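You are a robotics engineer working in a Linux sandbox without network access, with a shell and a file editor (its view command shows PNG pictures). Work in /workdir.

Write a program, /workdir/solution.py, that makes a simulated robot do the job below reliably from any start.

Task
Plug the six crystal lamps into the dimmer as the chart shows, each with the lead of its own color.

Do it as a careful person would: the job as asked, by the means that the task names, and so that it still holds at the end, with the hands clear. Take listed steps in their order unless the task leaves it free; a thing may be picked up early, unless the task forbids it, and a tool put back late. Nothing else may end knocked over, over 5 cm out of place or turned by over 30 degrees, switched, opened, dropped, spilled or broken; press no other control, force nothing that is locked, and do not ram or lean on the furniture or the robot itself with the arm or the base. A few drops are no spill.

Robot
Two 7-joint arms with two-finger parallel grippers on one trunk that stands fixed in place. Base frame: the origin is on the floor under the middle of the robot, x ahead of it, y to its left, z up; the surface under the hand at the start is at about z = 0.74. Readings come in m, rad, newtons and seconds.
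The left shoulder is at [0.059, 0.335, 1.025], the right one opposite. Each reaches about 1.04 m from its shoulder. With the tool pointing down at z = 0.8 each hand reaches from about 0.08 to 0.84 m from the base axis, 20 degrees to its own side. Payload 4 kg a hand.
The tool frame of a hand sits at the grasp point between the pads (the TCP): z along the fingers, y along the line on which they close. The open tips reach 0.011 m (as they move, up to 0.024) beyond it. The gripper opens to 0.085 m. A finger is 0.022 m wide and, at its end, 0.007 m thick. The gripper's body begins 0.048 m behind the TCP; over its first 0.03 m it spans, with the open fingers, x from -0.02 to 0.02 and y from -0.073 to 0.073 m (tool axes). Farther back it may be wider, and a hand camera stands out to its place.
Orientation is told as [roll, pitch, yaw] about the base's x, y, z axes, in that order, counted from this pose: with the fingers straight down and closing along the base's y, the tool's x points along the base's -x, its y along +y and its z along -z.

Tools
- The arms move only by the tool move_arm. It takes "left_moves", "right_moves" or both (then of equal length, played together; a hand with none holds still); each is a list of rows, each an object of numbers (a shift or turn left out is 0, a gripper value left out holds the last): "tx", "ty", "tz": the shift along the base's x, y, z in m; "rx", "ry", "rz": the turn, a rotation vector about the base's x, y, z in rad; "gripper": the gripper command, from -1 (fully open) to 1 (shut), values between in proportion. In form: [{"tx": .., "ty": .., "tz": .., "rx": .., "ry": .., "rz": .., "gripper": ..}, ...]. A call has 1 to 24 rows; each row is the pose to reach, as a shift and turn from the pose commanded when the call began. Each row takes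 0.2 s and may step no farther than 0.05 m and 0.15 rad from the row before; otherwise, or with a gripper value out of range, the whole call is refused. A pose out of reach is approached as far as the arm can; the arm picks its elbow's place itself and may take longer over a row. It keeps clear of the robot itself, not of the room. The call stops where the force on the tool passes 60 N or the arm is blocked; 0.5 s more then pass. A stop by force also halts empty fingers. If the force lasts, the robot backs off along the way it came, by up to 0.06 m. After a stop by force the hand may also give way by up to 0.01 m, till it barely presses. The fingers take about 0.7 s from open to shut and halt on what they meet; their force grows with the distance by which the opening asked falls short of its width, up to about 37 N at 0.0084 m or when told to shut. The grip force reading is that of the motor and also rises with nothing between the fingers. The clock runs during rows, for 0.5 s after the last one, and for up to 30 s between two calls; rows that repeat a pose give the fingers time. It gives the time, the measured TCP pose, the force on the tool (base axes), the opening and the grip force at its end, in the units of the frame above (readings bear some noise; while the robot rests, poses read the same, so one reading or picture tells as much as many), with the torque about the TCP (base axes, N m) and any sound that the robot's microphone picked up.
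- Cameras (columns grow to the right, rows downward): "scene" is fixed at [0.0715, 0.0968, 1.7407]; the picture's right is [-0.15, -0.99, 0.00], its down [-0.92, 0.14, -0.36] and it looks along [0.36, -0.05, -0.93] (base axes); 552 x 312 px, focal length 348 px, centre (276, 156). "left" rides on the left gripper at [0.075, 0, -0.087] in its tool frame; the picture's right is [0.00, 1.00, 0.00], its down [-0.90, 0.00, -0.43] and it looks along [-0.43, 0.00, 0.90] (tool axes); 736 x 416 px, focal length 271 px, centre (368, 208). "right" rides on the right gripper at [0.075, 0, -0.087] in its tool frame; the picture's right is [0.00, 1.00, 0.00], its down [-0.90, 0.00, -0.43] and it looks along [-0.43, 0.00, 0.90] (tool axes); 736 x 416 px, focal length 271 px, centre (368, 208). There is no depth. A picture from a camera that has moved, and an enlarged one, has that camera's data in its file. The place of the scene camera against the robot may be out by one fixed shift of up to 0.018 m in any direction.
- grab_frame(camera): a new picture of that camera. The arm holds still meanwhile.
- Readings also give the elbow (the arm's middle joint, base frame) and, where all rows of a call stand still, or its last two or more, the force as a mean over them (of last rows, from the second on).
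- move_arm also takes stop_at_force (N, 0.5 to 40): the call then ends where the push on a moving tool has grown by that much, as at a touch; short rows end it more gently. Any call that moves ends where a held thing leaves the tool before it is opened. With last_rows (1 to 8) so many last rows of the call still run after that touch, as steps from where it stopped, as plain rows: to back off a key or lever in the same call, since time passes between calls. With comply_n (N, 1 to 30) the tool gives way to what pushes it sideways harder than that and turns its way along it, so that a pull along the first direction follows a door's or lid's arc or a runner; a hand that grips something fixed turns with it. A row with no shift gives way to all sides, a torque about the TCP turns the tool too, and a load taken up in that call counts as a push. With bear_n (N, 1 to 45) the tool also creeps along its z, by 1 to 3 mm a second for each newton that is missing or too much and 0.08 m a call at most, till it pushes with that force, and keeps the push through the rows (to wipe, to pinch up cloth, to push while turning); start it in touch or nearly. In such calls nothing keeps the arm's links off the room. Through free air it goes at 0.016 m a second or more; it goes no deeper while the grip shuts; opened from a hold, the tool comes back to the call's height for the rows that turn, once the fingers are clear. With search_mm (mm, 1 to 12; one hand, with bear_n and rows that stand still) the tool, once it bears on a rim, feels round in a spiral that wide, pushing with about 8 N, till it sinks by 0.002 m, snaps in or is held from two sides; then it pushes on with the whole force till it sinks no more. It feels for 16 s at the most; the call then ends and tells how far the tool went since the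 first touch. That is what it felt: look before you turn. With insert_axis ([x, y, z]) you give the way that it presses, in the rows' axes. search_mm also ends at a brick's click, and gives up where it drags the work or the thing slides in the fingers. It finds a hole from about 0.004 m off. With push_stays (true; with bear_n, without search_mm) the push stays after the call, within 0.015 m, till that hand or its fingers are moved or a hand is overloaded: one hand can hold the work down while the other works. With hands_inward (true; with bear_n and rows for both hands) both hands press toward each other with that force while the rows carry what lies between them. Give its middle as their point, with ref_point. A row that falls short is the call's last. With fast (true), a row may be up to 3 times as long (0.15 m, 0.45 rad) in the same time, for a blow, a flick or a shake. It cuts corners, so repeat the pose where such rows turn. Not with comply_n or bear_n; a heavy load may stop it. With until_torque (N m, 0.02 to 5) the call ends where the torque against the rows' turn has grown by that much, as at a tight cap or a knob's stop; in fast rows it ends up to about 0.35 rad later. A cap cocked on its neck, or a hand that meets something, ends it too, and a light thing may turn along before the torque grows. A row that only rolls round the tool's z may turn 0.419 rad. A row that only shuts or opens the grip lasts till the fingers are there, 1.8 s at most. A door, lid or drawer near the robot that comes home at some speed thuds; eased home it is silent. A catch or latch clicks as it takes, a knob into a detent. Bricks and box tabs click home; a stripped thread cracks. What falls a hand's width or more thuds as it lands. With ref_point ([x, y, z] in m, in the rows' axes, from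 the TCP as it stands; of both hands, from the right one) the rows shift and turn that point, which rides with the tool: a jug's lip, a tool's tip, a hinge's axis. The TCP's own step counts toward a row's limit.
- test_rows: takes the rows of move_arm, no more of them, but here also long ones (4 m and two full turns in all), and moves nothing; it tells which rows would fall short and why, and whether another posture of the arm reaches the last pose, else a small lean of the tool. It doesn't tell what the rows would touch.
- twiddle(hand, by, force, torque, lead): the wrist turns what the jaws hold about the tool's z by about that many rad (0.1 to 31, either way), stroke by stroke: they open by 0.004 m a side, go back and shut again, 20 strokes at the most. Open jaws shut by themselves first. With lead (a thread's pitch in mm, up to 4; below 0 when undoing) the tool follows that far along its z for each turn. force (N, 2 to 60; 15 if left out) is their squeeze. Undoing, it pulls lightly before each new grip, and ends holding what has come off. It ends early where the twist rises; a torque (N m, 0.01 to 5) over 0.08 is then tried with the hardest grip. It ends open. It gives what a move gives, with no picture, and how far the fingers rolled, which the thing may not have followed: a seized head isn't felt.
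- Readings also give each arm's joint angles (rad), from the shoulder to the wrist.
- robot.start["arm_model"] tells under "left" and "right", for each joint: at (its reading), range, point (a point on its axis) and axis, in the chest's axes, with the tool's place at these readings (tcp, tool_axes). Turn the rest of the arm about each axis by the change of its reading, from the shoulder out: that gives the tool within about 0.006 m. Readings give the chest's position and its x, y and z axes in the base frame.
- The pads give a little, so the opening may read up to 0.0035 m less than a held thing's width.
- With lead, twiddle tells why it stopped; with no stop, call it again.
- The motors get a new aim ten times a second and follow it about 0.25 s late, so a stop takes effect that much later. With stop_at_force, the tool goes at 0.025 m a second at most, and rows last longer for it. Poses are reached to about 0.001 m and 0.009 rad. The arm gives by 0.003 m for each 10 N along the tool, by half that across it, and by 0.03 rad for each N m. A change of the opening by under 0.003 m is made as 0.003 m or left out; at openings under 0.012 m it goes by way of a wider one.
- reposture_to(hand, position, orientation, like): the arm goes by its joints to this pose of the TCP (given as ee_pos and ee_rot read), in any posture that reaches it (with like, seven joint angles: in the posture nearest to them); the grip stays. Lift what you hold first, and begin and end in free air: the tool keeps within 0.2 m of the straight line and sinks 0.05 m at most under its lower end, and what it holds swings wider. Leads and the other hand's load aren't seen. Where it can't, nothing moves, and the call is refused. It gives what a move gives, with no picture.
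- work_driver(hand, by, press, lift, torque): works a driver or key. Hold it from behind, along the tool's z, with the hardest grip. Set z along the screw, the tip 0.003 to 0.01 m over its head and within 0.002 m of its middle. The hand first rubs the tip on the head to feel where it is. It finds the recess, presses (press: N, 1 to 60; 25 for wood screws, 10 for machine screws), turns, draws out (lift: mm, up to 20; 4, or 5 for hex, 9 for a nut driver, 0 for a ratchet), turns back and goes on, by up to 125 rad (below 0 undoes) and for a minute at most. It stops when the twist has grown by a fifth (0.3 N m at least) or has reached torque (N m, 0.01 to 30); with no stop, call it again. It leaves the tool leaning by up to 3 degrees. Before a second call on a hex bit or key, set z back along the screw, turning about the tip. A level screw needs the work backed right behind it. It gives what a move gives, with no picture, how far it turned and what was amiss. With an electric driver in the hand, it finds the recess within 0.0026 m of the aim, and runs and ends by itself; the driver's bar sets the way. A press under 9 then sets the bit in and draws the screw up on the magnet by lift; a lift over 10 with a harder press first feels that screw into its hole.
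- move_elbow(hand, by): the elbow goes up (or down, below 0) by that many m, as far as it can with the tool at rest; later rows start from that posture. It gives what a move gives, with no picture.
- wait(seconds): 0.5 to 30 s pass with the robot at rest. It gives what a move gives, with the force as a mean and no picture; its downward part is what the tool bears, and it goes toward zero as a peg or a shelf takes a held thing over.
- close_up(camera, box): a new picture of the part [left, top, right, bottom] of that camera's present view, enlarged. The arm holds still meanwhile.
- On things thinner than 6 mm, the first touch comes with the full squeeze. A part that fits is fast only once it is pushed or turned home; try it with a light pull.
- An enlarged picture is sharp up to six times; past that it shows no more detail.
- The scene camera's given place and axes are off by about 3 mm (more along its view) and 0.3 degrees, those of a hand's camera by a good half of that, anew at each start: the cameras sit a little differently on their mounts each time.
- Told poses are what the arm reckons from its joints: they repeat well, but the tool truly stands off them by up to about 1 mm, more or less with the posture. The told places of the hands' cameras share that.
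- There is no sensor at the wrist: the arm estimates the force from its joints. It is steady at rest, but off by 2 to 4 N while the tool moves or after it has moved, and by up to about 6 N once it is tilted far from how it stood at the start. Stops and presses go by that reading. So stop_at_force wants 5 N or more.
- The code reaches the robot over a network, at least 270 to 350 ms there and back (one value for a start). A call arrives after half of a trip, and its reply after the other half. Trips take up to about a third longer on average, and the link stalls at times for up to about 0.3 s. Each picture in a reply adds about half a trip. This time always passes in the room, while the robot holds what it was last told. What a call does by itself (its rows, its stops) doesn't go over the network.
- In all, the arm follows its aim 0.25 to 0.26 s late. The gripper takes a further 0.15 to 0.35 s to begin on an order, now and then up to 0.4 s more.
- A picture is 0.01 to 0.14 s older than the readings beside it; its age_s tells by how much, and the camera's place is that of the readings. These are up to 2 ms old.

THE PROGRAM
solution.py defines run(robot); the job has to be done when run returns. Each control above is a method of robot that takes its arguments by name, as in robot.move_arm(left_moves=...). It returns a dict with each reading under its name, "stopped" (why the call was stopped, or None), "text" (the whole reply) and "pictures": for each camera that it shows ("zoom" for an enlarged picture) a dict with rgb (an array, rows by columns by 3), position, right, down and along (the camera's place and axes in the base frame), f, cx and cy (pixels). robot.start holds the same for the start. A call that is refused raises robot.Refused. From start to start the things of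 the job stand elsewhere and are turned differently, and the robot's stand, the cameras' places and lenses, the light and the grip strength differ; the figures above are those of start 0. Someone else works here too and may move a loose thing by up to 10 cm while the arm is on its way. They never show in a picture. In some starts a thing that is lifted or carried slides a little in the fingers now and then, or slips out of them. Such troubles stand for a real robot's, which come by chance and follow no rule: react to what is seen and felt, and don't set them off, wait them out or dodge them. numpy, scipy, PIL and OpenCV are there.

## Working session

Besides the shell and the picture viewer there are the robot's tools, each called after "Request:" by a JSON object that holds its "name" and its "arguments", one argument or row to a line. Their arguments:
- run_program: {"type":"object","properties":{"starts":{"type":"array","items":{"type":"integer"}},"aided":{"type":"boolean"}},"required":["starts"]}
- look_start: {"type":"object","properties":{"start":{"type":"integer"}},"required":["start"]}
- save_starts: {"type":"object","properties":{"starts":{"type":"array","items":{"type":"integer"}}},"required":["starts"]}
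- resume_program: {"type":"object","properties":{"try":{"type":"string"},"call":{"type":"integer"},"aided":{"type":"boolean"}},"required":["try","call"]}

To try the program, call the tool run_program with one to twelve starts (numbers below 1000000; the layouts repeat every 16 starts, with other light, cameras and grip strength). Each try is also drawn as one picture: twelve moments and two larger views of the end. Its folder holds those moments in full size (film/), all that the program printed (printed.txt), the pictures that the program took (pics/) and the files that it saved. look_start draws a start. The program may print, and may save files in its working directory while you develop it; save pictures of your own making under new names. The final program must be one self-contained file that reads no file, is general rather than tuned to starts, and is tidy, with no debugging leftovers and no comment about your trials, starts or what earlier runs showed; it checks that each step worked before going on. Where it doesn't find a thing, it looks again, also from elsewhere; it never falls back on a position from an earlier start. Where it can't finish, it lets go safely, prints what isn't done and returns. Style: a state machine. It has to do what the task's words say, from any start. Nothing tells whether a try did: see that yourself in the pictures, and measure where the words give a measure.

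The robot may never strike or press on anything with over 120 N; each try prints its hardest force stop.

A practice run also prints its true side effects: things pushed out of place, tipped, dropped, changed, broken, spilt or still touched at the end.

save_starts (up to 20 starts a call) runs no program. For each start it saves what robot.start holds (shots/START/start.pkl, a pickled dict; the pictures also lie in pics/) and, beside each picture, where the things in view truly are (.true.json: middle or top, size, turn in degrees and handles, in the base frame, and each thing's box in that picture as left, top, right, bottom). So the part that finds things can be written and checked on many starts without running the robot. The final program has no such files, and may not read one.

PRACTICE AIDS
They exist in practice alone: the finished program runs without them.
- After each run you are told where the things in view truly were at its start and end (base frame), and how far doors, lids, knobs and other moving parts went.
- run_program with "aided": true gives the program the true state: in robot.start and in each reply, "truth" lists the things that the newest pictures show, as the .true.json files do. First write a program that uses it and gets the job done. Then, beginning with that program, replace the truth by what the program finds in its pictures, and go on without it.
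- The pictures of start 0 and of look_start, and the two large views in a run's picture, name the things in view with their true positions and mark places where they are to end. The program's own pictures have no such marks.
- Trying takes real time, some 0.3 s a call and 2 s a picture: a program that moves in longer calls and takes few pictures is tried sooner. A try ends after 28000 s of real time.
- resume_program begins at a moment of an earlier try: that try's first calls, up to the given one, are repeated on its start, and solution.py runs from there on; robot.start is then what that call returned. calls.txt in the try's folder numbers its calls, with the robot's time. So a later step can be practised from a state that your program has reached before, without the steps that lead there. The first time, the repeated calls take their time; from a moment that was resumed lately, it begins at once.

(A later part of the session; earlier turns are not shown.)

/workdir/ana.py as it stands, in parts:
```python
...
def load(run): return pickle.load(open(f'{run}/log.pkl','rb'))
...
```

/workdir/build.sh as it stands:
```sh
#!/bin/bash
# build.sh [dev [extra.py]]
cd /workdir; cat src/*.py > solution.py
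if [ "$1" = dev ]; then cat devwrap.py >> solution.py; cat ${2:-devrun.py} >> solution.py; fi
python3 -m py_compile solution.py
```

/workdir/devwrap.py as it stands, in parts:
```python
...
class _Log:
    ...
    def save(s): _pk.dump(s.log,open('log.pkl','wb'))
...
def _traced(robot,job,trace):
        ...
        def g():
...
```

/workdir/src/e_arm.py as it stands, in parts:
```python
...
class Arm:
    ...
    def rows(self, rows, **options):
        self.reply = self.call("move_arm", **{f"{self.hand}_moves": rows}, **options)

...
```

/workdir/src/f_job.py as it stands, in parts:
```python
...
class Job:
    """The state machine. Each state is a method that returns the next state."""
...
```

Request:
{"name": "run_program", "arguments": {
  "starts": [1008,1009,1010,1011,1012,1013,1014,1015],
  "aided": false
}}

```text
start 1008: the program ran to its end; ended at 996 s after 444 calls; force stops 0; side effects: none; picture: runs/034_start1008/film.png
truly, at the start (base frame, m): yellow lead middle [0.374, 0.312, 0.743]; yellow plug middle [0.468, 0.384, 0.746], turned -69.0 degrees; yellow plug middle [0.492, 0.32, 0.746], turned -69.0 degrees; purple lead middle [0.259, 0.116, 0.741]; purple plug middle [0.377, 0.118, 0.747], turned -106.0 degrees; purple plug middle [0.358, 0.052, 0.746], turned -106.0 degrees; pink lead middle [0.365, 0.099, 0.743]; pink plug middle [0.483, 0.097, 0.746], turned -107.0 degrees; pink plug middle [0.462, 0.032, 0.746], turned -108.0 degrees; green lead middle [0.37, -0.08, 0.743]; green plug middle [0.474, -0.135, 0.746], turned -101.0 degrees; green plug middle [0.488, -0.068, 0.746], turned -101.0 degrees; white lead middle [0.273, -0.199, 0.742]; white plug middle [0.391, -0.203, 0.746], turned -75.0 degrees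; white plug middle [0.373, -0.138, 0.746], turned -75.0 degrees; blue lead middle [0.378, -0.352, 0.743]
truly, at the end (base frame, m): yellow lead middle [0.478, 0.11, 0.769]; yellow plug middle [0.534, 0.255, 0.77], turned -90.0 degrees; yellow plug middle [0.534, -0.026, 0.77], turned -90.0 degrees; purple lead middle [0.489, 0.195, 0.771]; purple plug middle [0.533, 0.355, 0.77], turned -88.0 degrees; purple plug middle [0.534, 0.073, 0.77], turned -90.0 degrees; pink lead middle [0.464, -0.024, 0.752]; pink plug middle [0.534, 0.04, 0.77], turned -90.0 degrees; pink plug middle [0.533, -0.175, 0.769], turned -90.0 degrees; green lead middle [0.434, 0.048, 0.752]; green plug middle [0.534, -0.059, 0.77], turned -90.0 degrees; green plug middle [0.534, 0.155, 0.77], turned -90.0 degrees; white lead middle [0.449, -0.233, 0.754]; white plug middle [0.534, -0.375, 0.77], turned -90.0 degrees; white plug middle [0.534, -0.092, 0.77], turned -90.0 degrees; blue lead middle [0.45, -0.133, 0.754]

start 1009: the program ran to its end; ended at 967 s after 419 calls; force stops 0; side effects: none; picture: runs/034_start1009/film.png
truly, at the start (base frame, m): yellow lead middle [0.332, 0.317, 0.743]; yellow plug middle [0.45, 0.308, 0.746], turned -111.0 degrees; yellow plug middle [0.425, 0.244, 0.746], turned -111.0 degrees; purple lead middle [0.286, 0.19, 0.743]; purple plug middle [0.403, 0.178, 0.746], turned -112.0 degrees; purple plug middle [0.377, 0.115, 0.746], turned -112.0 degrees; pink lead middle [0.265, -0.059, 0.744]; pink plug middle [0.383, -0.057, 0.746], turned -105.0 degrees; pink plug middle [0.363, -0.127, 0.747], turned -107.0 degrees; green lead middle [0.333, -0.134, 0.743]; green plug middle [0.446, -0.18, 0.746], turned -96.0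 degrees; green plug middle [0.443, -0.111, 0.746], turned -104.0 degrees; white lead middle [0.295, -0.285, 0.743]; white plug middle [0.409, -0.315, 0.746], turned -88.0 degrees; white plug middle [0.407, -0.247, 0.746], turned -88.0 degrees; blue lead middle [0.302, -0.442, 0.743]
truly, at the end (base frame, m): yellow lead middle [0.4, 0.063, 0.754]; yellow plug middle [0.484, 0.205, 0.77], turned -90.0 degrees; yellow plug middle [0.484, -0.076, 0.77], turned -90.0 degrees; purple lead middle [0.4, 0.162, 0.753]; purple plug middle [0.483, 0.305, 0.77], turned -90.0 degrees; purple plug middle [0.484, 0.023, 0.77], turned -90.0 degrees; pink lead middle [0.392, -0.097, 0.753]; pink plug middle [0.484, -0.01, 0.77], turned -90.0 degrees; pink plug middle [0.484, -0.225, 0.77], turned -90.0 degrees; green lead middle [0.394, -0.029, 0.755]; green plug middle [0.484, -0.11, 0.77], turned -89.0 degrees; green plug middle [0.484, 0.105, 0.77], turned -90.0 degrees; white lead middle [0.4, -0.284, 0.754]; white plug middle [0.484, -0.425, 0.77], turned -89.0 degrees; white plug middle [0.484, -0.143, 0.77], turned -89.0 degrees; blue lead middle [0.399, -0.183, 0.758]

start 1010: the program ran to its end; ended at 990 s after 444 calls; force stops 0; side effects: none; picture: runs/034_start1010/film.png
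truly, at the start (base frame, m): yellow lead middle [0.358, 0.316, 0.743]; yellow plug middle [0.469, 0.276, 0.746], turned -127.0 degrees; yellow plug middle [0.428, 0.221, 0.746], turned -127.0 degrees; purple lead middle [0.363, 0.054, 0.744]; purple plug middle [0.445, 0.139, 0.746], turned -61.0 degrees; purple plug middle [0.478, 0.079, 0.746], turned -61.0 degrees; pink lead middle [0.331, -0.016, 0.743]; pink plug middle [0.437, 0.035, 0.746], turned -82.0 degrees; pink plug middle [0.448, -0.032, 0.746], turned -81.0 degrees; green lead middle [0.327, -0.151, 0.743]; green plug middle [0.445, -0.148, 0.746], turned -72.0 degrees; green plug middle [0.424, -0.084, 0.746], turned -72.0 degrees; white lead middle [0.315, -0.218, 0.744]; white plug middle [0.428, -0.253, 0.746], turned -92.0 degrees; white plug middle [0.429, -0.185, 0.746], turned -89.0 degrees; blue lead middle [0.293, -0.377, 0.743]
truly, at the end (base frame, m): yellow lead middle [0.449, 0.064, 0.755]; yellow plug middle [0.534, 0.205, 0.77], turned -89.0 degrees; yellow plug middle [0.534, -0.076, 0.77], turned -91.0 degrees; purple lead middle [0.468, 0.141, 0.759]; purple plug middle [0.534, 0.305, 0.77], turned -89.0 degrees; purple plug middle [0.534, 0.022, 0.77], turned -89.0 degrees; pink lead middle [0.444, -0.093, 0.753]; pink plug middle [0.534, -0.01, 0.77], turned -91.0 degrees; pink plug middle [0.533, -0.225, 0.769], turned -90.0 degrees; green lead middle [0.434, -0.006, 0.754]; green plug middle [0.534, -0.109, 0.769], turned -90.0 degrees; green plug middle [0.534, 0.105, 0.77], turned -90.0 degrees; white lead middle [0.45, -0.283, 0.753]; white plug middle [0.534, -0.425, 0.77], turned -90.0 degrees; white plug middle [0.534, -0.143, 0.77], turned -90.0 degrees; blue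 lead middle [0.449, -0.183, 0.756]

start 1011: the program ran to its end; ended at 972 s after 431 calls; force stops 0; side effects: none; picture: runs/034_start1011/film.png
truly, at the start (base frame, m): yellow lead middle [0.292, 0.396, 0.743]; yellow plug middle [0.41, 0.4, 0.746], turned -105.0 degrees; yellow plug middle [0.393, 0.334, 0.746], turned -105.0 degrees; purple lead middle [0.262, 0.261, 0.743]; purple plug middle [0.378, 0.284, 0.746], turned -96.0 degrees; purple plug middle [0.371, 0.216, 0.746], turned -96.0 degrees; pink lead middle [0.333, 0.175, 0.743]; pink plug middle [0.451, 0.179, 0.746], turned -105.0 degrees; pink plug middle [0.433, 0.113, 0.746], turned -105.0 degrees; green lead middle [0.287, -0.042, 0.743]; green plug middle [0.4, -0.079, 0.746], turned -91.0 degrees; green plug middle [0.401, -0.011, 0.746], turned -91.0 degrees; white lead middle [0.301, -0.119, 0.743]; white plug middle [0.401, -0.168, 0.746], turned -103.0 degrees; white plug middle [0.422, -0.112, 0.746], turned -91.0 degrees; blue lead middle [0.313, -0.225, 0.743]
truly, at the end (base frame, m): yellow lead middle [0.398, 0.164, 0.757]; yellow plug middle [0.484, 0.305, 0.77], turned -90.0 degrees; yellow plug middle [0.484, 0.024, 0.77], turned -91.0 degrees; purple lead middle [0.4, 0.263, 0.754]; purple plug middle [0.484, 0.405, 0.77], turned -90.0 degrees; purple plug middle [0.484, 0.123, 0.77], turned -90.0 degrees; pink lead middle [0.384, -0.014, 0.752]; pink plug middle [0.484, 0.089, 0.77], turned -90.0 degrees; pink plug middle [0.483, -0.125, 0.769], turned -90.0 degrees; green lead middle [0.385, 0.097, 0.751]; green plug middle [0.484, -0.009, 0.77], turned -90.0 degrees; green plug middle [0.483, 0.206, 0.77], turned -92.0 degrees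; white lead middle [0.4, -0.184, 0.753]; white plug middle [0.484, -0.325, 0.77], turned -90.0 degrees; white plug middle [0.484, -0.043, 0.77], turned -90.0 degrees; blue lead middle [0.4, -0.086, 0.754]

start 1012: the program ran to its end; ended at 1246 s after 531 calls; force stops 0; side effects: none; picture: runs/034_start1012/film.png
truly, at the start (base frame, m): yellow lead middle [0.285, 0.327, 0.743]; yellow plug middle [0.403, 0.335, 0.746], turned -103.0 degrees; yellow plug middle [0.388, 0.269, 0.746], turned -103.0 degrees; purple lead middle [0.374, 0.209, 0.743]; purple plug middle [0.48, 0.26, 0.746], turned -81.0 degrees; purple plug middle [0.491, 0.193, 0.746], turned -81.0 degrees; pink lead middle [0.39, -0.002, 0.743]; pink plug middle [0.468, 0.087, 0.746], turned -58.0 degrees; pink plug middle [0.504, 0.029, 0.746], turned -58.0 degrees; green lead middle [0.365, -0.13, 0.743]; green plug middle [0.481, -0.113, 0.746], turned -65.0 degrees; green plug middle [0.453, -0.051, 0.746], turned -65.0 degrees; white lead middle [0.361, -0.187, 0.744]; white plug middle [0.476, -0.219, 0.746], turned -87.0 degrees; white plug middle [0.473, -0.151, 0.747], turned -89.0 degrees; blue lead middle [0.333, -0.329, 0.743]
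truly, at the end (base frame, m): yellow lead middle [0.448, 0.114, 0.756]; yellow plug middle [0.534, 0.255, 0.77], turned -89.0 degrees; yellow plug middle [0.534, -0.026, 0.769], turned -90.0 degrees; purple lead middle [0.45, 0.214, 0.754]; purple plug middle [0.534, 0.355, 0.77], turned -90.0 degrees; purple plug middle [0.534, 0.073, 0.77], turned -90.0 degrees; pink lead middle [0.436, -0.062, 0.751]; pink plug middle [0.534, 0.04, 0.77], turned -89.0 degrees; pink plug middle [0.534, -0.175, 0.769], turned -90.0 degrees; green lead middle [0.434, 0.048, 0.752]; green plug middle [0.533, -0.059, 0.769], turned -90.0 degrees; green plug middle [0.533, 0.155, 0.769], turned -89.0 degrees; white lead middle [0.453, -0.225, 0.754]; white plug middle [0.534, -0.375, 0.77], turned -90.0 degrees; white plug middle [0.534, -0.092, 0.77], turned -90.0 degrees; blue lead middle [0.46, -0.157, 0.759]

start 1013: the program ran to its end; ended at 2399 s after 1070 calls; force stops 0; side effects: none; picture: runs/034_start1013/film.png
truly, at the start (base frame, m): yellow lead middle [0.393, 0.306, 0.743]; yellow plug middle [0.505, 0.342, 0.746], turned -89.0 degrees; yellow plug middle [0.507, 0.274, 0.746], turned -89.0 degrees; purple lead middle [0.318, 0.11, 0.744]; purple plug middle [0.404, 0.192, 0.746], turned -63.0 degrees; purple plug middle [0.434, 0.132, 0.746], turned -65.0 degrees; pink lead middle [0.321, 0.056, 0.744]; pink plug middle [0.439, 0.056, 0.746], turned -105.0 degrees; pink plug middle [0.419, -0.009, 0.746], turned -106.0 degrees; green lead middle [0.386, 0.001, 0.743]; green plug middle [0.494, -0.048, 0.746], turned -97.0 degrees; green plug middle [0.502, 0.02, 0.746], turned -97.0 degrees; white lead middle [0.359, -0.21,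 0.743]; white plug middle [0.476, -0.193, 0.746], turned -65.0 degrees; white plug middle [0.447, -0.131, 0.746], turned -65.0 degrees; blue lead middle [0.339, -0.37, 0.743]
truly, at the end (base frame, m): yellow lead middle [0.463, 0.112, 0.763]; yellow plug middle [0.534, 0.255, 0.77], turned -90.0 degrees; yellow plug middle [0.533, -0.027, 0.77], turned -89.0 degrees; purple lead middle [0.48, 0.193, 0.763]; purple plug middle [0.534, 0.073, 0.77], turned -91.0 degrees; purple plug middle [0.533, 0.355, 0.769], turned -90.0 degrees; pink lead middle [0.433, -0.066, 0.756]; pink plug middle [0.534, 0.039, 0.77], turned -90.0 degrees; pink plug middle [0.534, -0.175, 0.769], turned -90.0 degrees; green lead middle [0.438, 0.033, 0.749]; green plug middle [0.533, -0.059, 0.769], turned -91.0 degrees; green plug middle [0.533, 0.155, 0.77], turned -90.0 degrees; white lead middle [0.457, -0.217, 0.757]; white plug middle [0.533, -0.375, 0.769], turned -89.0 degrees; white plug middle [0.533, -0.093, 0.769], turned -90.0 degrees; blue lead middle [0.476, -0.15, 0.765]

start 1014: the program ran to its end; ended at 1023 s after 462 calls; force stops 0; side effects: none; picture: runs/034_start1014/film.png
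truly, at the start (base frame, m): yellow lead middle [0.356, 0.232, 0.743]; yellow plug middle [0.431, 0.322, 0.746], turned -56.0 degrees; yellow plug middle [0.469, 0.266, 0.746], turned -58.0 degrees; purple lead middle [0.348, 0.16, 0.745]; purple plug middle [0.456, 0.209, 0.746], turned -82.0 degrees; purple plug middle [0.463, 0.142, 0.747], turned -80.0 degrees; pink lead middle [0.388, 0.081, 0.744]; pink plug middle [0.504, 0.062, 0.746], turned -117.0 degrees; pink plug middle [0.474, 0.001, 0.746], turned -117.0 degrees; green lead middle [0.382, -0.124, 0.743]; green plug middle [0.489, -0.173, 0.746], turned -98.0 degrees; green plug middle [0.499, -0.106, 0.746], turned -98.0 degrees; white lead middle [0.265, -0.119, 0.742]; white plug middle [0.357, -0.192, 0.746], turned -111.0 degrees; white plug middle [0.382, -0.129, 0.747], turned -111.0 degrees; blue lead middle [0.333, -0.443, 0.743]
truly, at the end (base frame, m): yellow lead middle [0.449, 0.064, 0.757]; yellow plug middle [0.534, 0.205, 0.77], turned -90.0 degrees; yellow plug middle [0.534, -0.077, 0.77], turned -90.0 degrees; purple lead middle [0.463, 0.146, 0.752]; purple plug middle [0.534, 0.305, 0.77], turned -89.0 degrees; purple plug middle [0.534, 0.022, 0.77], turned -89.0 degrees; pink lead middle [0.449, -0.088, 0.756]; pink plug middle [0.534, -0.01, 0.77], turned -91.0 degrees; pink plug middle [0.534, -0.225, 0.769], turned -90.0 degrees; green lead middle [0.434, -0.006, 0.751]; green plug middle [0.533, -0.109, 0.769], turned -90.0 degrees; green plug middle [0.533, 0.105, 0.769], turned -90.0 degrees; white lead middle [0.45, -0.284, 0.754]; white plug middle [0.534, -0.425, 0.77], turned -90.0 degrees; white plug middle [0.534, -0.143, 0.77], turned -89.0 degrees; blue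 lead middle [0.449, -0.184, 0.754]

start 1015: the program ran to its end; ended at 1176 s after 510 calls; force stops 0; side effects: none; picture: runs/034_start1015/film.png
truly, at the start (base frame, m): yellow lead middle [0.296, 0.265, 0.743]; yellow plug middle [0.395, 0.33, 0.746], turned -74.0 degrees; yellow plug middle [0.414, 0.265, 0.746], turned -74.0 degrees; purple lead middle [0.278, 0.142, 0.743]; purple plug middle [0.387, 0.185, 0.746], turned -84.0 degrees; purple plug middle [0.393, 0.119, 0.746], turned -89.0 degrees; pink lead middle [0.343, 0.118, 0.743]; pink plug middle [0.46, 0.123, 0.746], turned -104.0 degrees; pink plug middle [0.443, 0.057, 0.746], turned -103.0 degrees; green lead middle [0.349, -0.028, 0.743]; green plug middle [0.458, -0.073, 0.746], turned -96.0 degrees; green plug middle [0.465, -0.005, 0.746], turned -96.0 degrees; white lead middle [0.294, -0.212, 0.743]; white plug middle [0.411, -0.226, 0.746], turned -80.0 degrees; white plug middle [0.399, -0.159, 0.746], turned -80.0 degrees; blue lead middle [0.373, -0.314, 0.743]
truly, at the end (base frame, m): yellow lead middle [0.449, 0.114, 0.756]; yellow plug middle [0.534, 0.255, 0.77], turned -90.0 degrees; yellow plug middle [0.533, -0.026, 0.769], turned -90.0 degrees; purple lead middle [0.449, 0.214, 0.754]; purple plug middle [0.534, 0.355, 0.77], turned -89.0 degrees; purple plug middle [0.533, 0.073, 0.77], turned -91.0 degrees; pink lead middle [0.434, -0.066, 0.752]; pink plug middle [0.533, 0.04, 0.769], turned -91.0 degrees; pink plug middle [0.534, -0.175, 0.77], turned -90.0 degrees; green lead middle [0.434, 0.044, 0.754]; green plug middle [0.534, -0.059, 0.77], turned -90.0 degrees; green plug middle [0.534, 0.155, 0.77], turned -90.0 degrees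; white lead middle [0.45, -0.231, 0.753]; white plug middle [0.534, -0.375, 0.77], turned -90.0 degrees; white plug middle [0.534, -0.092, 0.77], turned -90.0 degrees; blue lead middle [0.482, -0.131, 0.766]
```

```bash
cd /workdir; for d in runs/034_*; do echo "$d: printed=[$(cat $d/printed.txt)] pics=$(ls $d/pics/*.png 2>/dev/null| wc -l) film=$(ls $d/film | tr '\n' ' ')"; done | cut -c1-400; ls runs/034_start1013/pics | tail -14; ls runs/034_start1013; tail -3 runs/034_start1013/calls.txt
```

```text
runs/034_start1008: printed=[] pics=68 film=00_0s.png 01_45s.png 02_84s.png 03_111s.png 04_165s.png 05_240s.png 06_334s.png 07_467s.png 08_648s.png 09_767s.png 10_899s.png 11_996s.png 
runs/034_start1009: printed=[] pics=61 film=00_0s.png 01_40s.png 02_73s.png 03_117s.png 04_173s.png 05_246s.png 06_306s.png 07_429s.png 08_590s.png 09_766s.png 10_855s.png 11_967s.png 
runs/034_start1010: printed=[] pics=67 film=00_0s.png 01_38s.png 02_81s.png 03_107s.png 04_155s.png 05_226s.png 06_318s.png 07_447s.png 08_618s.png 09_725s.png 10_851s.png 11_990s.png 
runs/034_start1011: printed=[] pics=64 film=00_0s.png 01_43s.png 02_68s.png 03_114s.png 04_162s.png 05_232s.png 06_294s.png 07_408s.png 08_569s.png 09_750s.png 10_833s.png 11_972s.png 
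runs/034_start1012: printed=[] pics=83 film=00_0s.png 01_38s.png 02_75s.png 03_134s.png 04_202s.png 05_281s.png 06_396s.png 07_566s.png 08_742s.png 09_914s.png 10_1069s.png 11_1246s.png 
runs/034_start1013: printed=[] pics=180 film=00_0s.png 01_52s.png 02_111s.png 03_234s.png 04_372s.png 05_571s.png 06_788s.png 07_980s.png 08_1212s.png 09_1664s.png 10_2052s.png 11_2399s.png 
runs/034_start1014: printed=[] pics=70 film=00_0s.png 01_37s.png 02_79s.png 03_118s.png 04_177s.png 05_251s.png 06_349s.png 07_486s.png 08_669s.png 09_787s.png 10_919s.png 11_1023s.png 
runs/034_start1015: printed=[] pics=85 film=00_0s.png 01_40s.png 02_76s.png 03_139s.png 04_199s.png 05_278s.png 06_391s.png 07_551s.png 08_728s.png 09_901s.png 10_1058s.png 11_1176s.png 
969_right.json
969_right.png
977_left.json
977_left.png
980_right.json
980_right.png
985_right.json
985_right.png
990_left.json
990_left.png
993_right.json
993_right.png
997_right.json
997_right.png
calls.txt
film
film.png
pics
printed.txt
solution.py
1068 2390.9 s move_arm
1069 2397.1 s move_arm
1070 2399.3 s move_arm
```

View /workdir/runs/034_start1013/film.png

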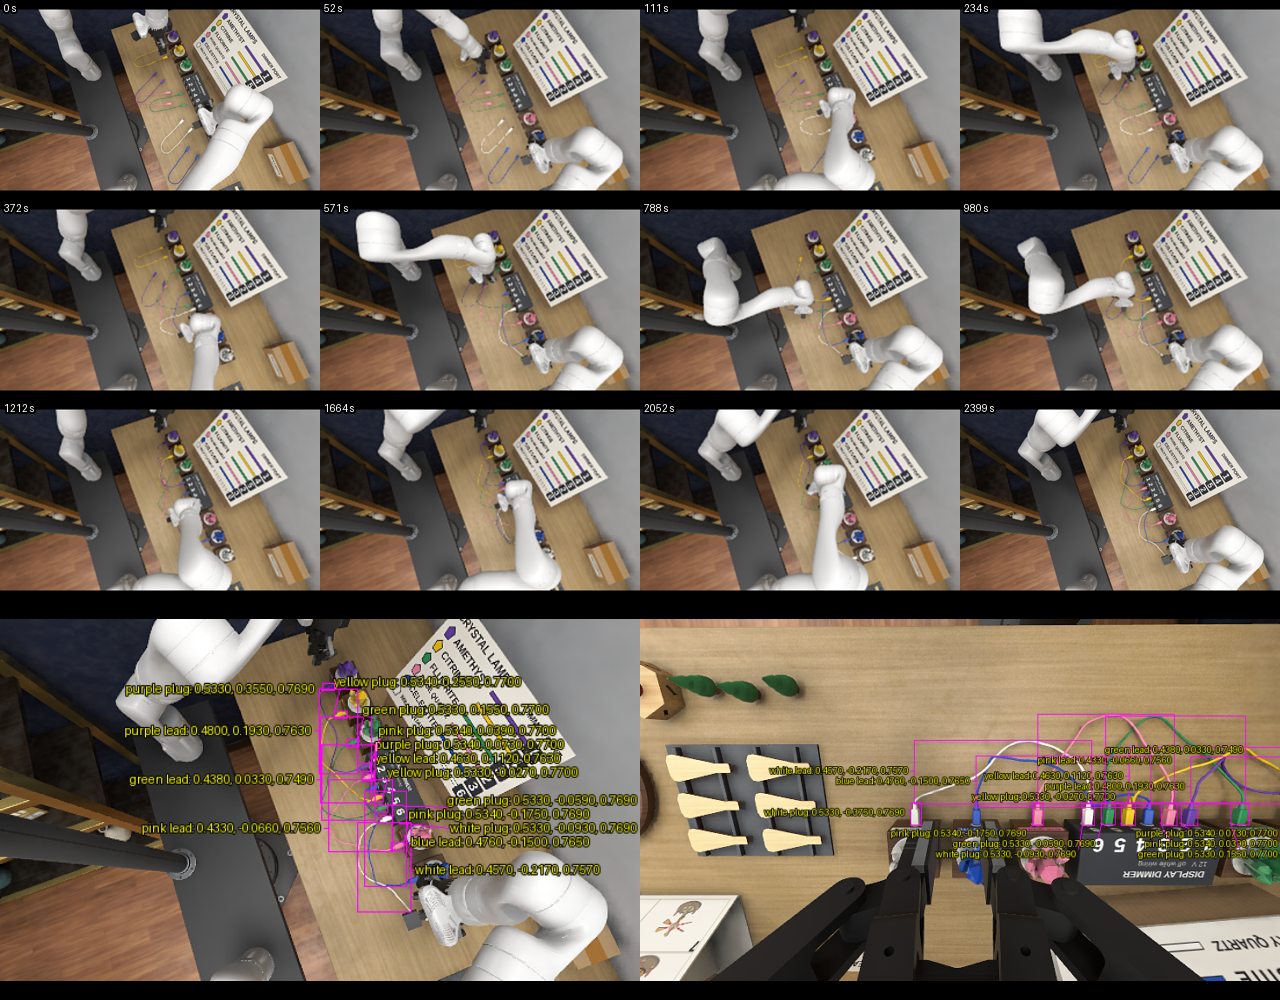

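```bash
cd /workdir && cat > endview.py <<'EOF'
import sys,glob,cv2,numpy as np
out=[]
for d in sorted(glob.glob('runs/'+sys.argv[1]+'*')):
    im=cv2.imread(d+'/film.png'); h,w=im.shape[:2]
    c=im[690:900,w//2:]
    c=c.copy(); cv2.putText(c,d[-9:],(5,20),0,0.7,(0,0,255),2); out.append(c)
while len(out)%2: out.append(np.zeros_like(out[0]))
cv2.imwrite('v/end.png',np.vstack([np.hstack(out[i:i+2]) for i in range(0,len(out),2)]))
EOF
python3 endview.py 034_; ls runs/034_start1013/pics/*.png | sed 's/.*\///; s/.png//' | sort -n | tr '\n' ' '
```

```text
000_left 000_right 000_scene 011_right 013_right 016_right 018_right 021_right 023_right 025_right 030_left 033_left 035_left 038_left 040_left 042_left 049_right 050_zoom 052_zoom 055_left 057_right 062_right 080_left 084_right 089_right 108_left 112_right 117_left 138_left 139_right 144_left 156_left 157_right 161_right 177_left 181_right 185_right 201_left 204_right 209_right 222_left 225_right 229_right 242_left 245_right 250_left 257_left 258_right 261_right 276_left 279_right 284_left 291_left 292_right 297_left 312_left 313_right 317_right 321_left 324_right 329_right 342_left 346_right 350_left 361_left 362_right 366_left 385_left 386_right 390_left 398_left 399_right 403_left 418_left 419_right 423_right 431_left 435_right 439_left 455_left 456_right 461_left 471_left 472_right 476_left 506_left 507_right 511_left 515_left 534_left 535_right 539_right 550_left 553_right 557_right 569_left 572_right 576_right 588_left 591_right 595_right 606_left 609_right 613_right 625_left 628_right 632_right 643_left 646_right 651_right 662_left 665_right 669_left 683_left 684_right 688_left 698_left 699_right 703_right 714_left 718_right 722_left 749_left 750_right 754_right 769_left 771_left 773_left 777_right 779_right 781_right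 784_left 785_right 789_right 807_left 809_left 811_left 815_right 817_right 819_right 822_left 823_right 827_right 835_left 838_right 842_right 855_left 858_right 862_right 874_left 877_right 881_right 894_left 897_right 901_right 913_left 916_right 920_right 932_left 936_right 940_right 947_left 950_right 954_right 962_left 965_right 969_right 977_left 980_right 985_right 990_left 993_right 997_right 1001_right 1030_left 1033_left 1035_left 1039_right 1041_right 1043_right 
```

View /workdir/v/end.png

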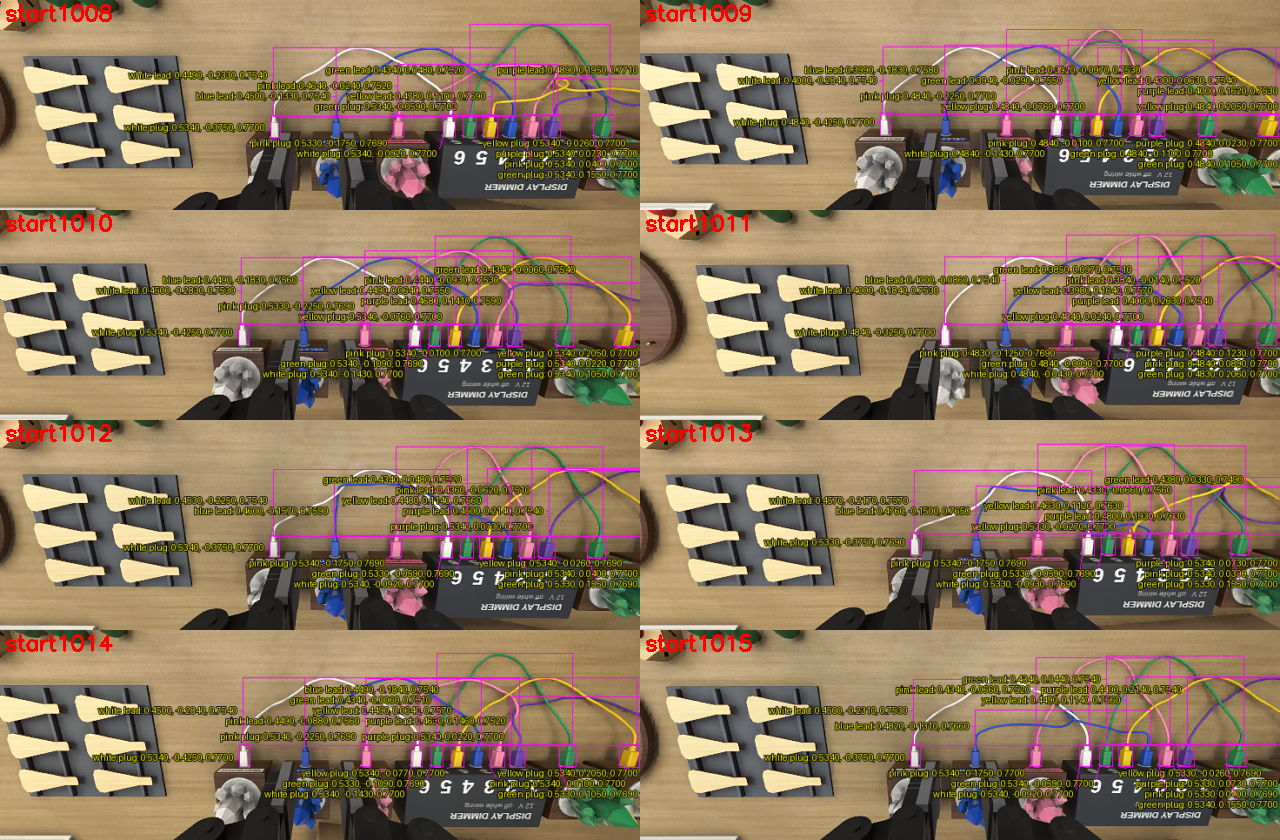

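```bash
cd /workdir && cat > pm.py <<'EOF'
import sys,glob,cv2,numpy as np
d='runs/'+sys.argv[1]+'/pics/'; out=[]
for c in sys.argv[2:]:
    f=glob.glob(d+f'{int(c):03d}_*.png')[0]; im=cv2.imread(f)[:300,148:588].copy()
    cv2.putText(im,f.split('/')[-1][:-4],(5,20),0,0.6,(0,0,255),2); out.append(im)
while len(out)%3: out.append(np.zeros_like(out[0]))
cv2.imwrite('v/a.png',np.vstack([np.hstack(out[i:i+3]) for i in range(0,len(out),3)]))
EOF
python3 pm.py 034_start1013 539 557 576 595 613 632 651 703 754 789 827 842 && cp v/a.png v/b.png && python3 pm.py 034_start1013 862 881 901 920 940 954 969 985 997 1001 781 819
```

```text
(no output)
```

View /workdir/v/b.png

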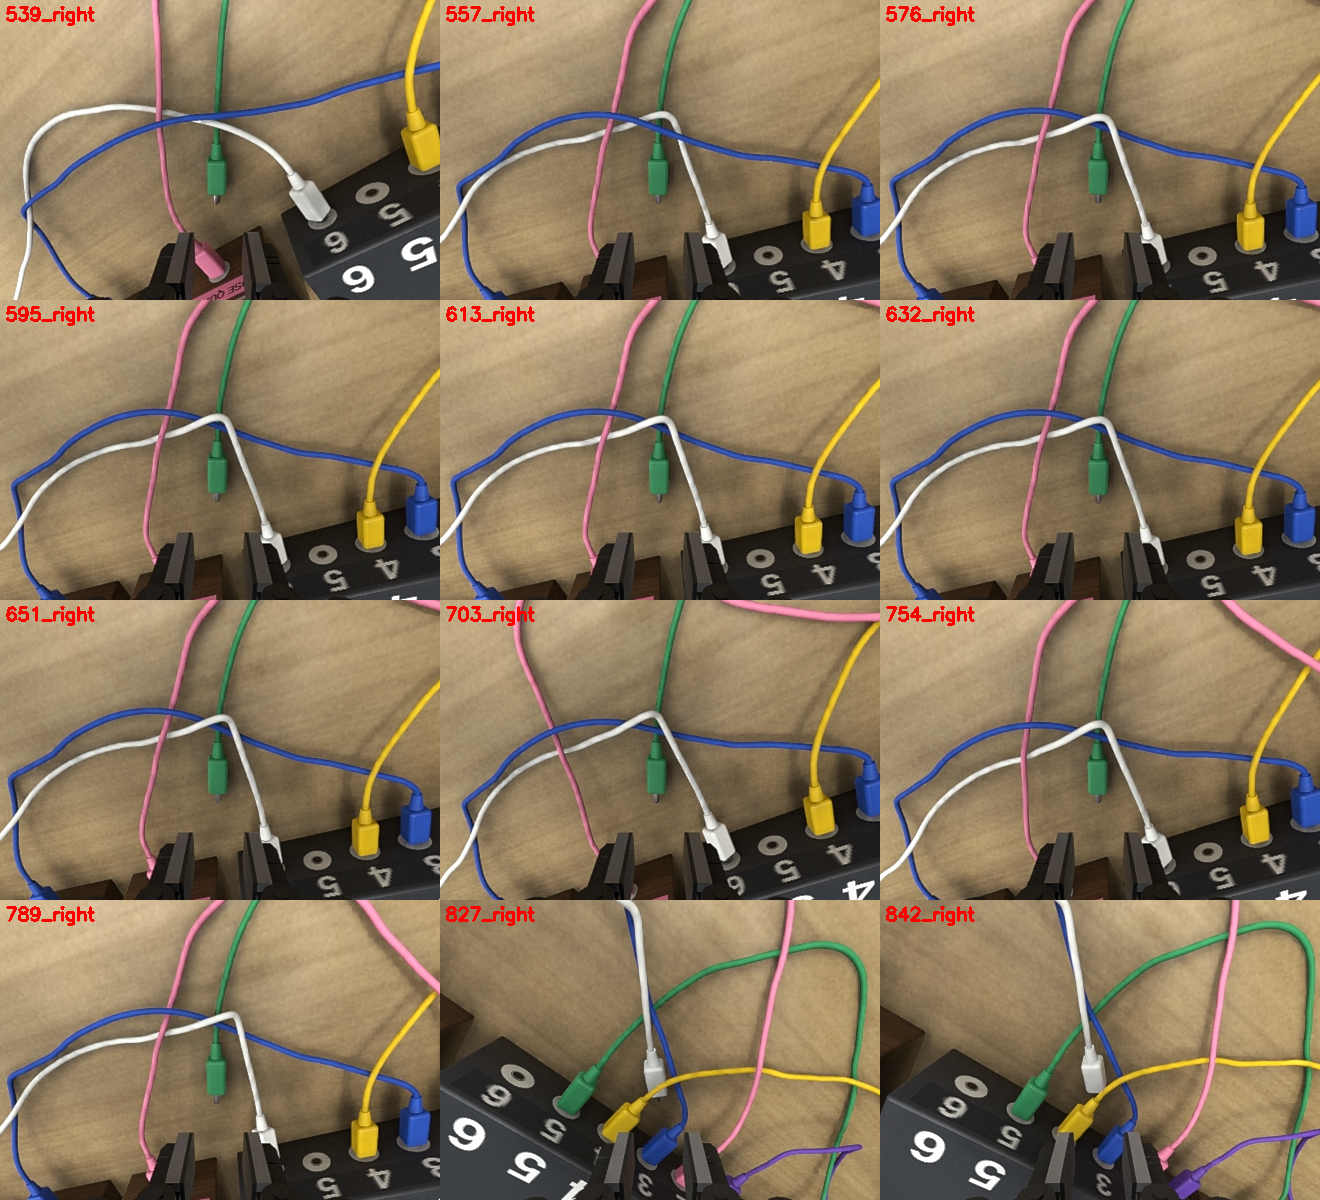

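View /workdir/v/a.png

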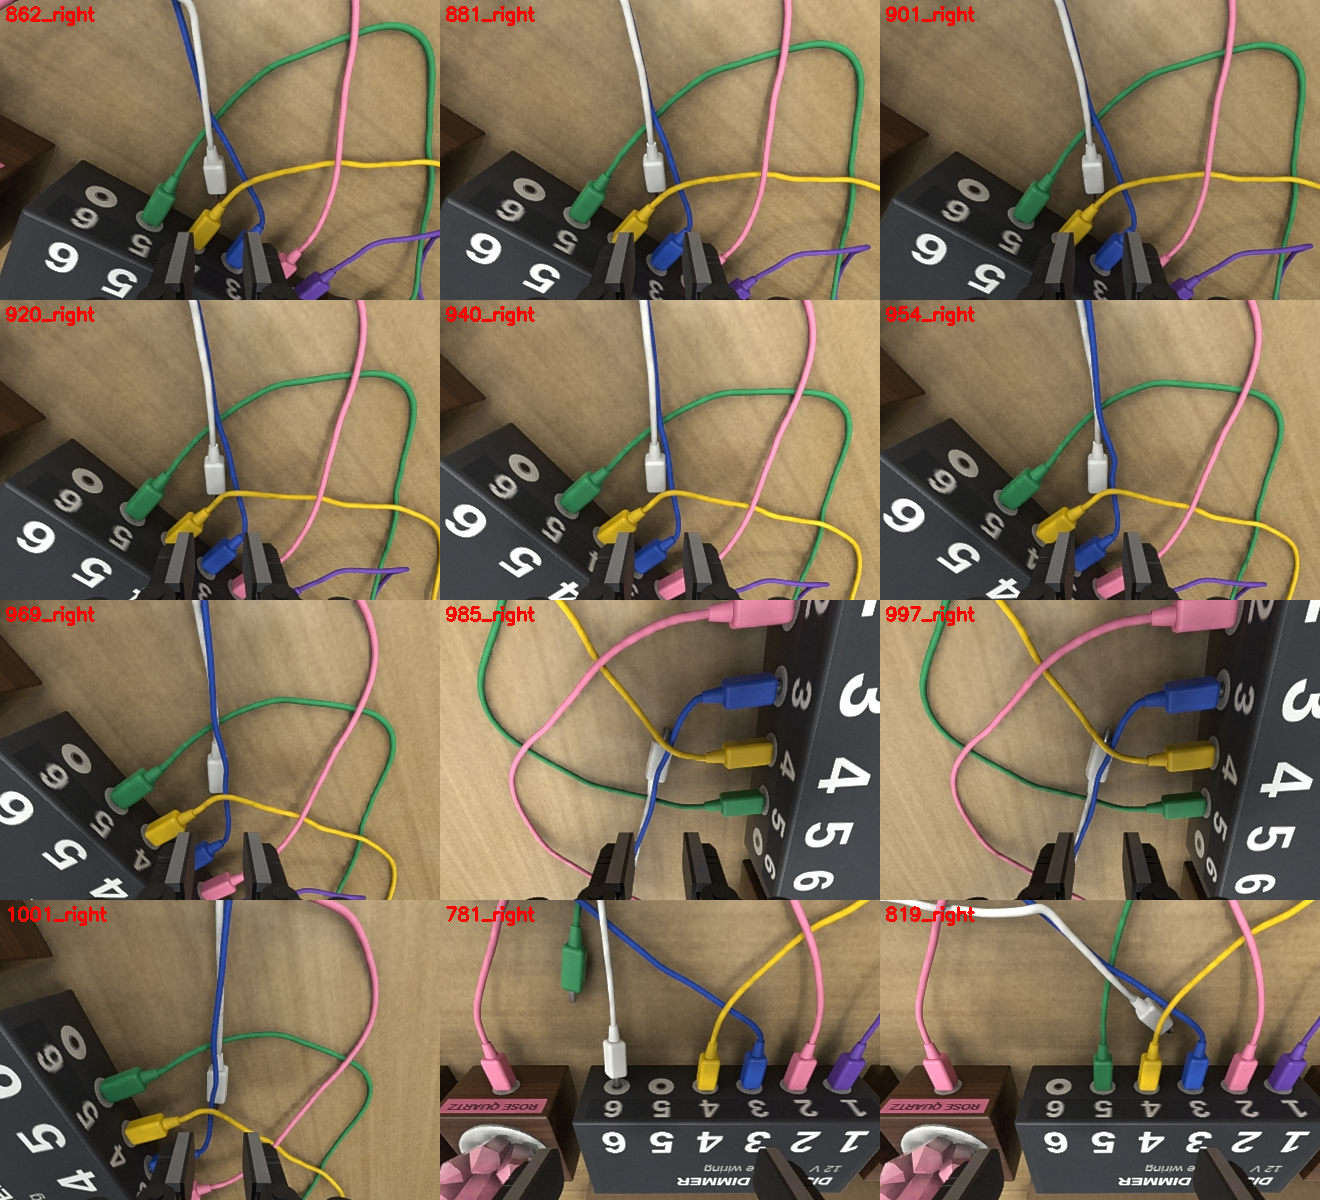

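```bash
cd /workdir && cat mkres.py && cat > exp.py <<'EOF'
def run(robot):
    robot=_Log(robot); job=Job(robot); trace=[]; _traced(robot,job,trace)
    job.look=lambda: None
    try: job.run()
    except Exception: print(_tb.format_exc())
    finally:
        robot.save(); _pk.dump(trace,open('trace.pkl','wb'))
EOF
./build.sh dev exp.py; sed -n '530,536p;818,824p' runs/034_start1013/calls.txt
```

```text
"""mkres.py RUN CALL [N]: exp.py that resumes the job (from look) with the traced state; stops after N looks"""
import sys,pickle,base64
run,call=sys.argv[1],int(sys.argv[2]); N=int(sys.argv[3]) if len(sys.argv)>3 else 999
T=pickle.load(open(f'runs/{run}/trace.pkl','rb')); t=[t for t in T if t['n1']<=call][-1]
blob=base64.b64encode(pickle.dumps({k:t[k] for k in('F','mid','sockets','mounts','done')})).decode()
open('exp.py','w').write(f'''def run(robot):
    import base64; st=_pk.loads(base64.b64decode("{blob}"))
    robot=_Log(robot); job=Job(robot); trace=[]; _traced(robot,job,trace)
    job.face_x,job.middle_y,job.sockets,job.done=st['F'],st['mid'],st['sockets'],st['done']
    for h,a in job.arms.items(): a.errors=st['mounts'][h]; a.posture_is_sound=True; a.rows([{{}}])
    look=job.look; n=[0]
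    def limited():
        n[0]+=1
        return look() if n[0]<={N} else None
    job.look=limited; job.find_row=limited
    try: job.run()
    except Exception: print(_tb.format_exc())
    finally:
        robot.save(); _pk.dump(trace,open('trace.pkl','wb'))
''')
530 1214.5 s grab_frame
531 1221.9 s move_arm
532 1223.8 s move_arm
533 1224.2 s grab_frame
534 1228.0 s move_arm
535 1229.4 s move_arm
536 1230.7 s move_arm
818 1839.9 s move_arm
819 1840.9 s move_arm
820 1843.1 s move_arm
821 1846.8 s move_arm
822 1848.5 s move_arm
823 1849.9 s move_arm
824 1851.0 s move_arm
```

Request:
{"name": "resume_program", "arguments": {
  "try": "034_start1013",
  "call": 1,
  "aided": true
}}

```text
start 1013: the program ran to its end; ended at 78 s after 43 calls; force stops 0; side effects: none; picture: runs/035_start1013/film.png
truly, at the start (base frame, m): yellow lead middle [0.393, 0.306, 0.743]; yellow plug middle [0.505, 0.342, 0.746], turned -89.0 degrees; yellow plug middle [0.507, 0.274, 0.746], turned -89.0 degrees; purple lead middle [0.318, 0.11, 0.744]; purple plug middle [0.404, 0.192, 0.746], turned -63.0 degrees; purple plug middle [0.434, 0.132, 0.746], turned -65.0 degrees; pink lead middle [0.321, 0.056, 0.744]; pink plug middle [0.439, 0.056, 0.746], turned -105.0 degrees; pink plug middle [0.419, -0.009, 0.746], turned -106.0 degrees; green lead middle [0.386, 0.001, 0.743]; green plug middle [0.494, -0.048, 0.746], turned -97.0 degrees; green plug middle [0.502, 0.02, 0.746], turned -97.0 degrees; white lead middle [0.359, -0.21, 0.743]; white plug middle [0.476, -0.193, 0.746], turned -65.0 degrees; white plug middle [0.447, -0.131, 0.746], turned -65.0 degrees; blue lead middle [0.339, -0.37, 0.743]
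truly, at the end (base frame, m): yellow lead middle [0.393, 0.306, 0.743]; yellow plug middle [0.505, 0.342, 0.746], turned -89.0 degrees; yellow plug middle [0.507, 0.274, 0.746], turned -89.0 degrees; purple lead middle [0.318, 0.11, 0.744]; purple plug middle [0.404, 0.192, 0.746], turned -63.0 degrees; purple plug middle [0.434, 0.132, 0.746], turned -65.0 degrees; pink lead middle [0.321, 0.056, 0.744]; pink plug middle [0.439, 0.056, 0.746], turned -105.0 degrees; pink plug middle [0.419, -0.009, 0.746], turned -106.0 degrees; green lead middle [0.386, 0.001, 0.743]; green plug middle [0.494, -0.048, 0.746], turned -97.0 degrees; green plug middle [0.502, 0.02, 0.746], turned -97.0 degrees; white lead middle [0.359, -0.21, 0.743]; white plug middle [0.476, -0.193, 0.746], turned -65.0 degrees; white plug middle [0.447, -0.131, 0.746], turned -65.0 degrees; blue lead middle [0.339, -0.37, 0.743]
```

```bash
cd /workdir && cat > callmap.py <<'EOF'
import sys,glob,re
d='runs/'+sys.argv[1]
pics=sorted((int(f.split('/')[-1].split('_')[0]),f.split('/')[-1][:-4]) for f in glob.glob(d+'/pics/*.png'))
pics=[p for p in pics if p[0]>0]
calls=[l.split() for l in open(d+'/calls.txt') if 'grab_frame' in l or 'close_up' in l]
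print(len(pics),len(calls))
for p,c in zip(pics,calls):
    if int(sys.argv[2])<=p[0]<=int(sys.argv[3]): print(p[1],'call',c[0],c[1])
EOF
python3 callmap.py 034_start1013 500 560; python3 callmap.py 034_start1013 815 845; head -5 runs/034_start1013/calls.txt
```

```text
177 177
506_left call 451 1039.4
507_right call 452 1040.0
511_left call 456 1047.6
515_left call 460 1056.4
534_left call 478 1102.2
535_right call 479 1102.8
539_right call 483 1110.0
550_left call 494 1134.4
553_right call 497 1143.9
557_right call 501 1150.7
177 177
815_right call 751 1692.6
817_right call 753 1694.5
819_right call 755 1696.8
822_left call 758 1704.3
823_right call 759 1704.9
827_right call 763 1711.2
835_left call 771 1732.3
838_right call 774 1742.8
842_right call 778 1750.2
1 2.1 s move_arm
2 7.7 s reposture_to
3 9.8 s move_arm
4 11.4 s move_arm
5 13.4 s reposture_to
```

```bash
cd /workdir && cat > mkres2.py <<'EOF'
"""mkres2.py CALRUN N notdone... (e.g. green-port): exp.py that resumes with CALRUN's calibration; stops after N looks"""
import sys,pickle,base64
run,N=sys.argv[1],int(sys.argv[2]); nd={tuple(a.split('-')) for a in sys.argv[3:]}
t=pickle.load(open(f'runs/{run}/trace.pkl','rb'))[-1]; t['done']=set(t['sockets'])-nd
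blob=base64.b64encode(pickle.dumps({k:t[k] for k in('F','mid','sockets','mounts','done')})).decode()
open('exp.py','w').write(f'''def run(robot):
    import base64; st=_pk.loads(base64.b64decode("{blob}"))
    robot=_Log(robot); job=Job(robot); trace=[]; _traced(robot,job,trace)
    job.face_x,job.middle_y,job.sockets,job.done=st['F'],st['mid'],st['sockets'],st['done']
    for h,a in job.arms.items(): a.errors=st['mounts'][h]; a.posture_is_sound=True; a.rows([{{}}])
    look=job.look; n=[0]
    def limited():
        n[0]+=1
        return look() if n[0]<={N} and len(job.done)<12 else None
    job.look=limited; job.find_row=limited
    try: job.run()
    except Exception: print(_tb.format_exc())
    finally:
        robot.save(); _pk.dump(trace,open('trace.pkl','wb'))
''')
EOF
python3 pm.py 034_start1013 534 535 822 823 698 699; python3 mkres2.py 035_start1013 4 white-port && ./build.sh dev exp.py
```

```text
(no output)
```

View /workdir/v/a.png

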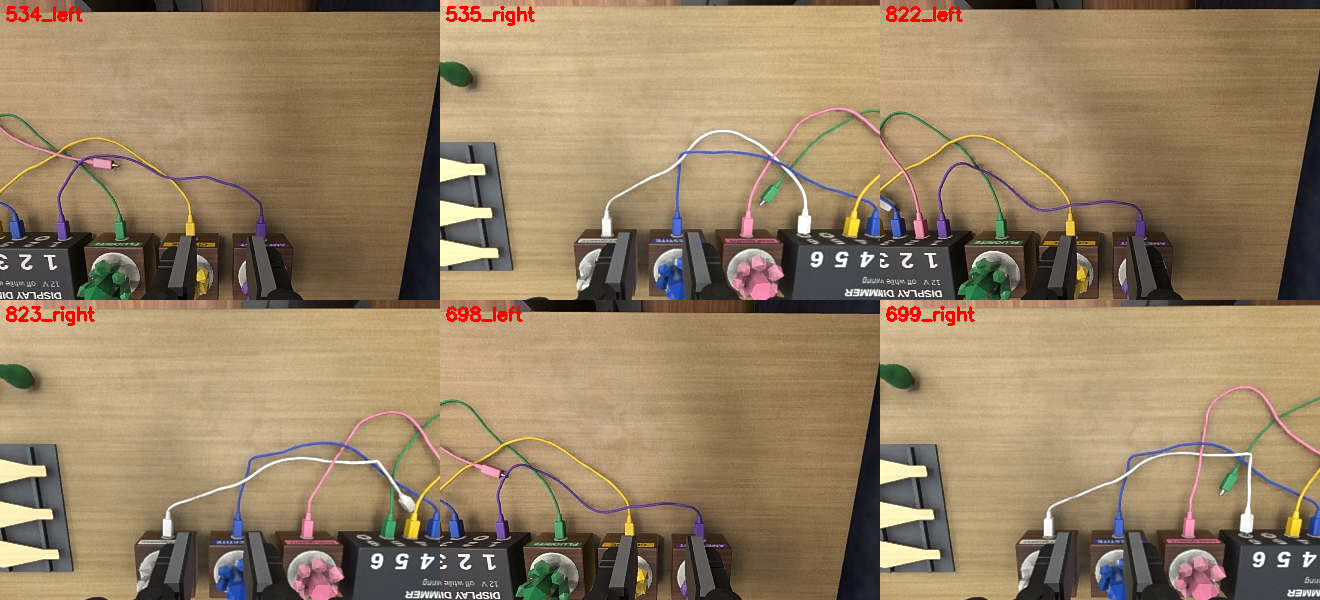

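Request:
{"name": "resume_program", "arguments": {
  "try": "034_start1013",
  "call": 757,
  "aided": true
}}

```text
start 1013: the program ran to its end; ended at 1864 s after 75 calls; force stops 0; side effects: none; picture: runs/036_start1013/film.png
truly, at the start (base frame, m): yellow lead middle [0.393, 0.306, 0.743]; yellow plug middle [0.505, 0.342, 0.746], turned -89.0 degrees; yellow plug middle [0.507, 0.274, 0.746], turned -89.0 degrees; purple lead middle [0.318, 0.11, 0.744]; purple plug middle [0.404, 0.192, 0.746], turned -63.0 degrees; purple plug middle [0.434, 0.132, 0.746], turned -65.0 degrees; pink lead middle [0.321, 0.056, 0.744]; pink plug middle [0.439, 0.056, 0.746], turned -105.0 degrees; pink plug middle [0.419, -0.009, 0.746], turned -106.0 degrees; green lead middle [0.386, 0.001, 0.743]; green plug middle [0.494, -0.048, 0.746], turned -97.0 degrees; green plug middle [0.502, 0.02, 0.746], turned -97.0 degrees; white lead middle [0.359, -0.21, 0.743]; white plug middle [0.476, -0.193, 0.746], turned -65.0 degrees; white plug middle [0.447, -0.131, 0.746], turned -65.0 degrees; blue lead middle [0.339, -0.37, 0.743]
truly, at the end (base frame, m): yellow lead middle [0.449, 0.116, 0.754]; yellow plug middle [0.534, 0.255, 0.77], turned -89.0 degrees; yellow plug middle [0.533, -0.026, 0.769], turned -90.0 degrees; purple lead middle [0.485, 0.193, 0.765]; purple plug middle [0.534, 0.072, 0.77], turned -90.0 degrees; purple plug middle [0.533, 0.354, 0.77], turned -88.0 degrees; pink lead middle [0.433, -0.066, 0.755]; pink plug middle [0.534, 0.039, 0.77], turned -90.0 degrees; pink plug middle [0.534, -0.175, 0.77], turned -91.0 degrees; green lead middle [0.437, 0.032, 0.75]; green plug middle [0.531, -0.06, 0.769], turned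 -88.0 degrees; green plug middle [0.533, 0.155, 0.77], turned -90.0 degrees; white lead middle [0.456, -0.217, 0.757]; white plug middle [0.533, -0.092, 0.771], turned -90.0 degrees; blue lead middle [0.453, -0.151, 0.759]; blue plug middle [0.533, -0.275, 0.769], turned -91.0 degrees
```

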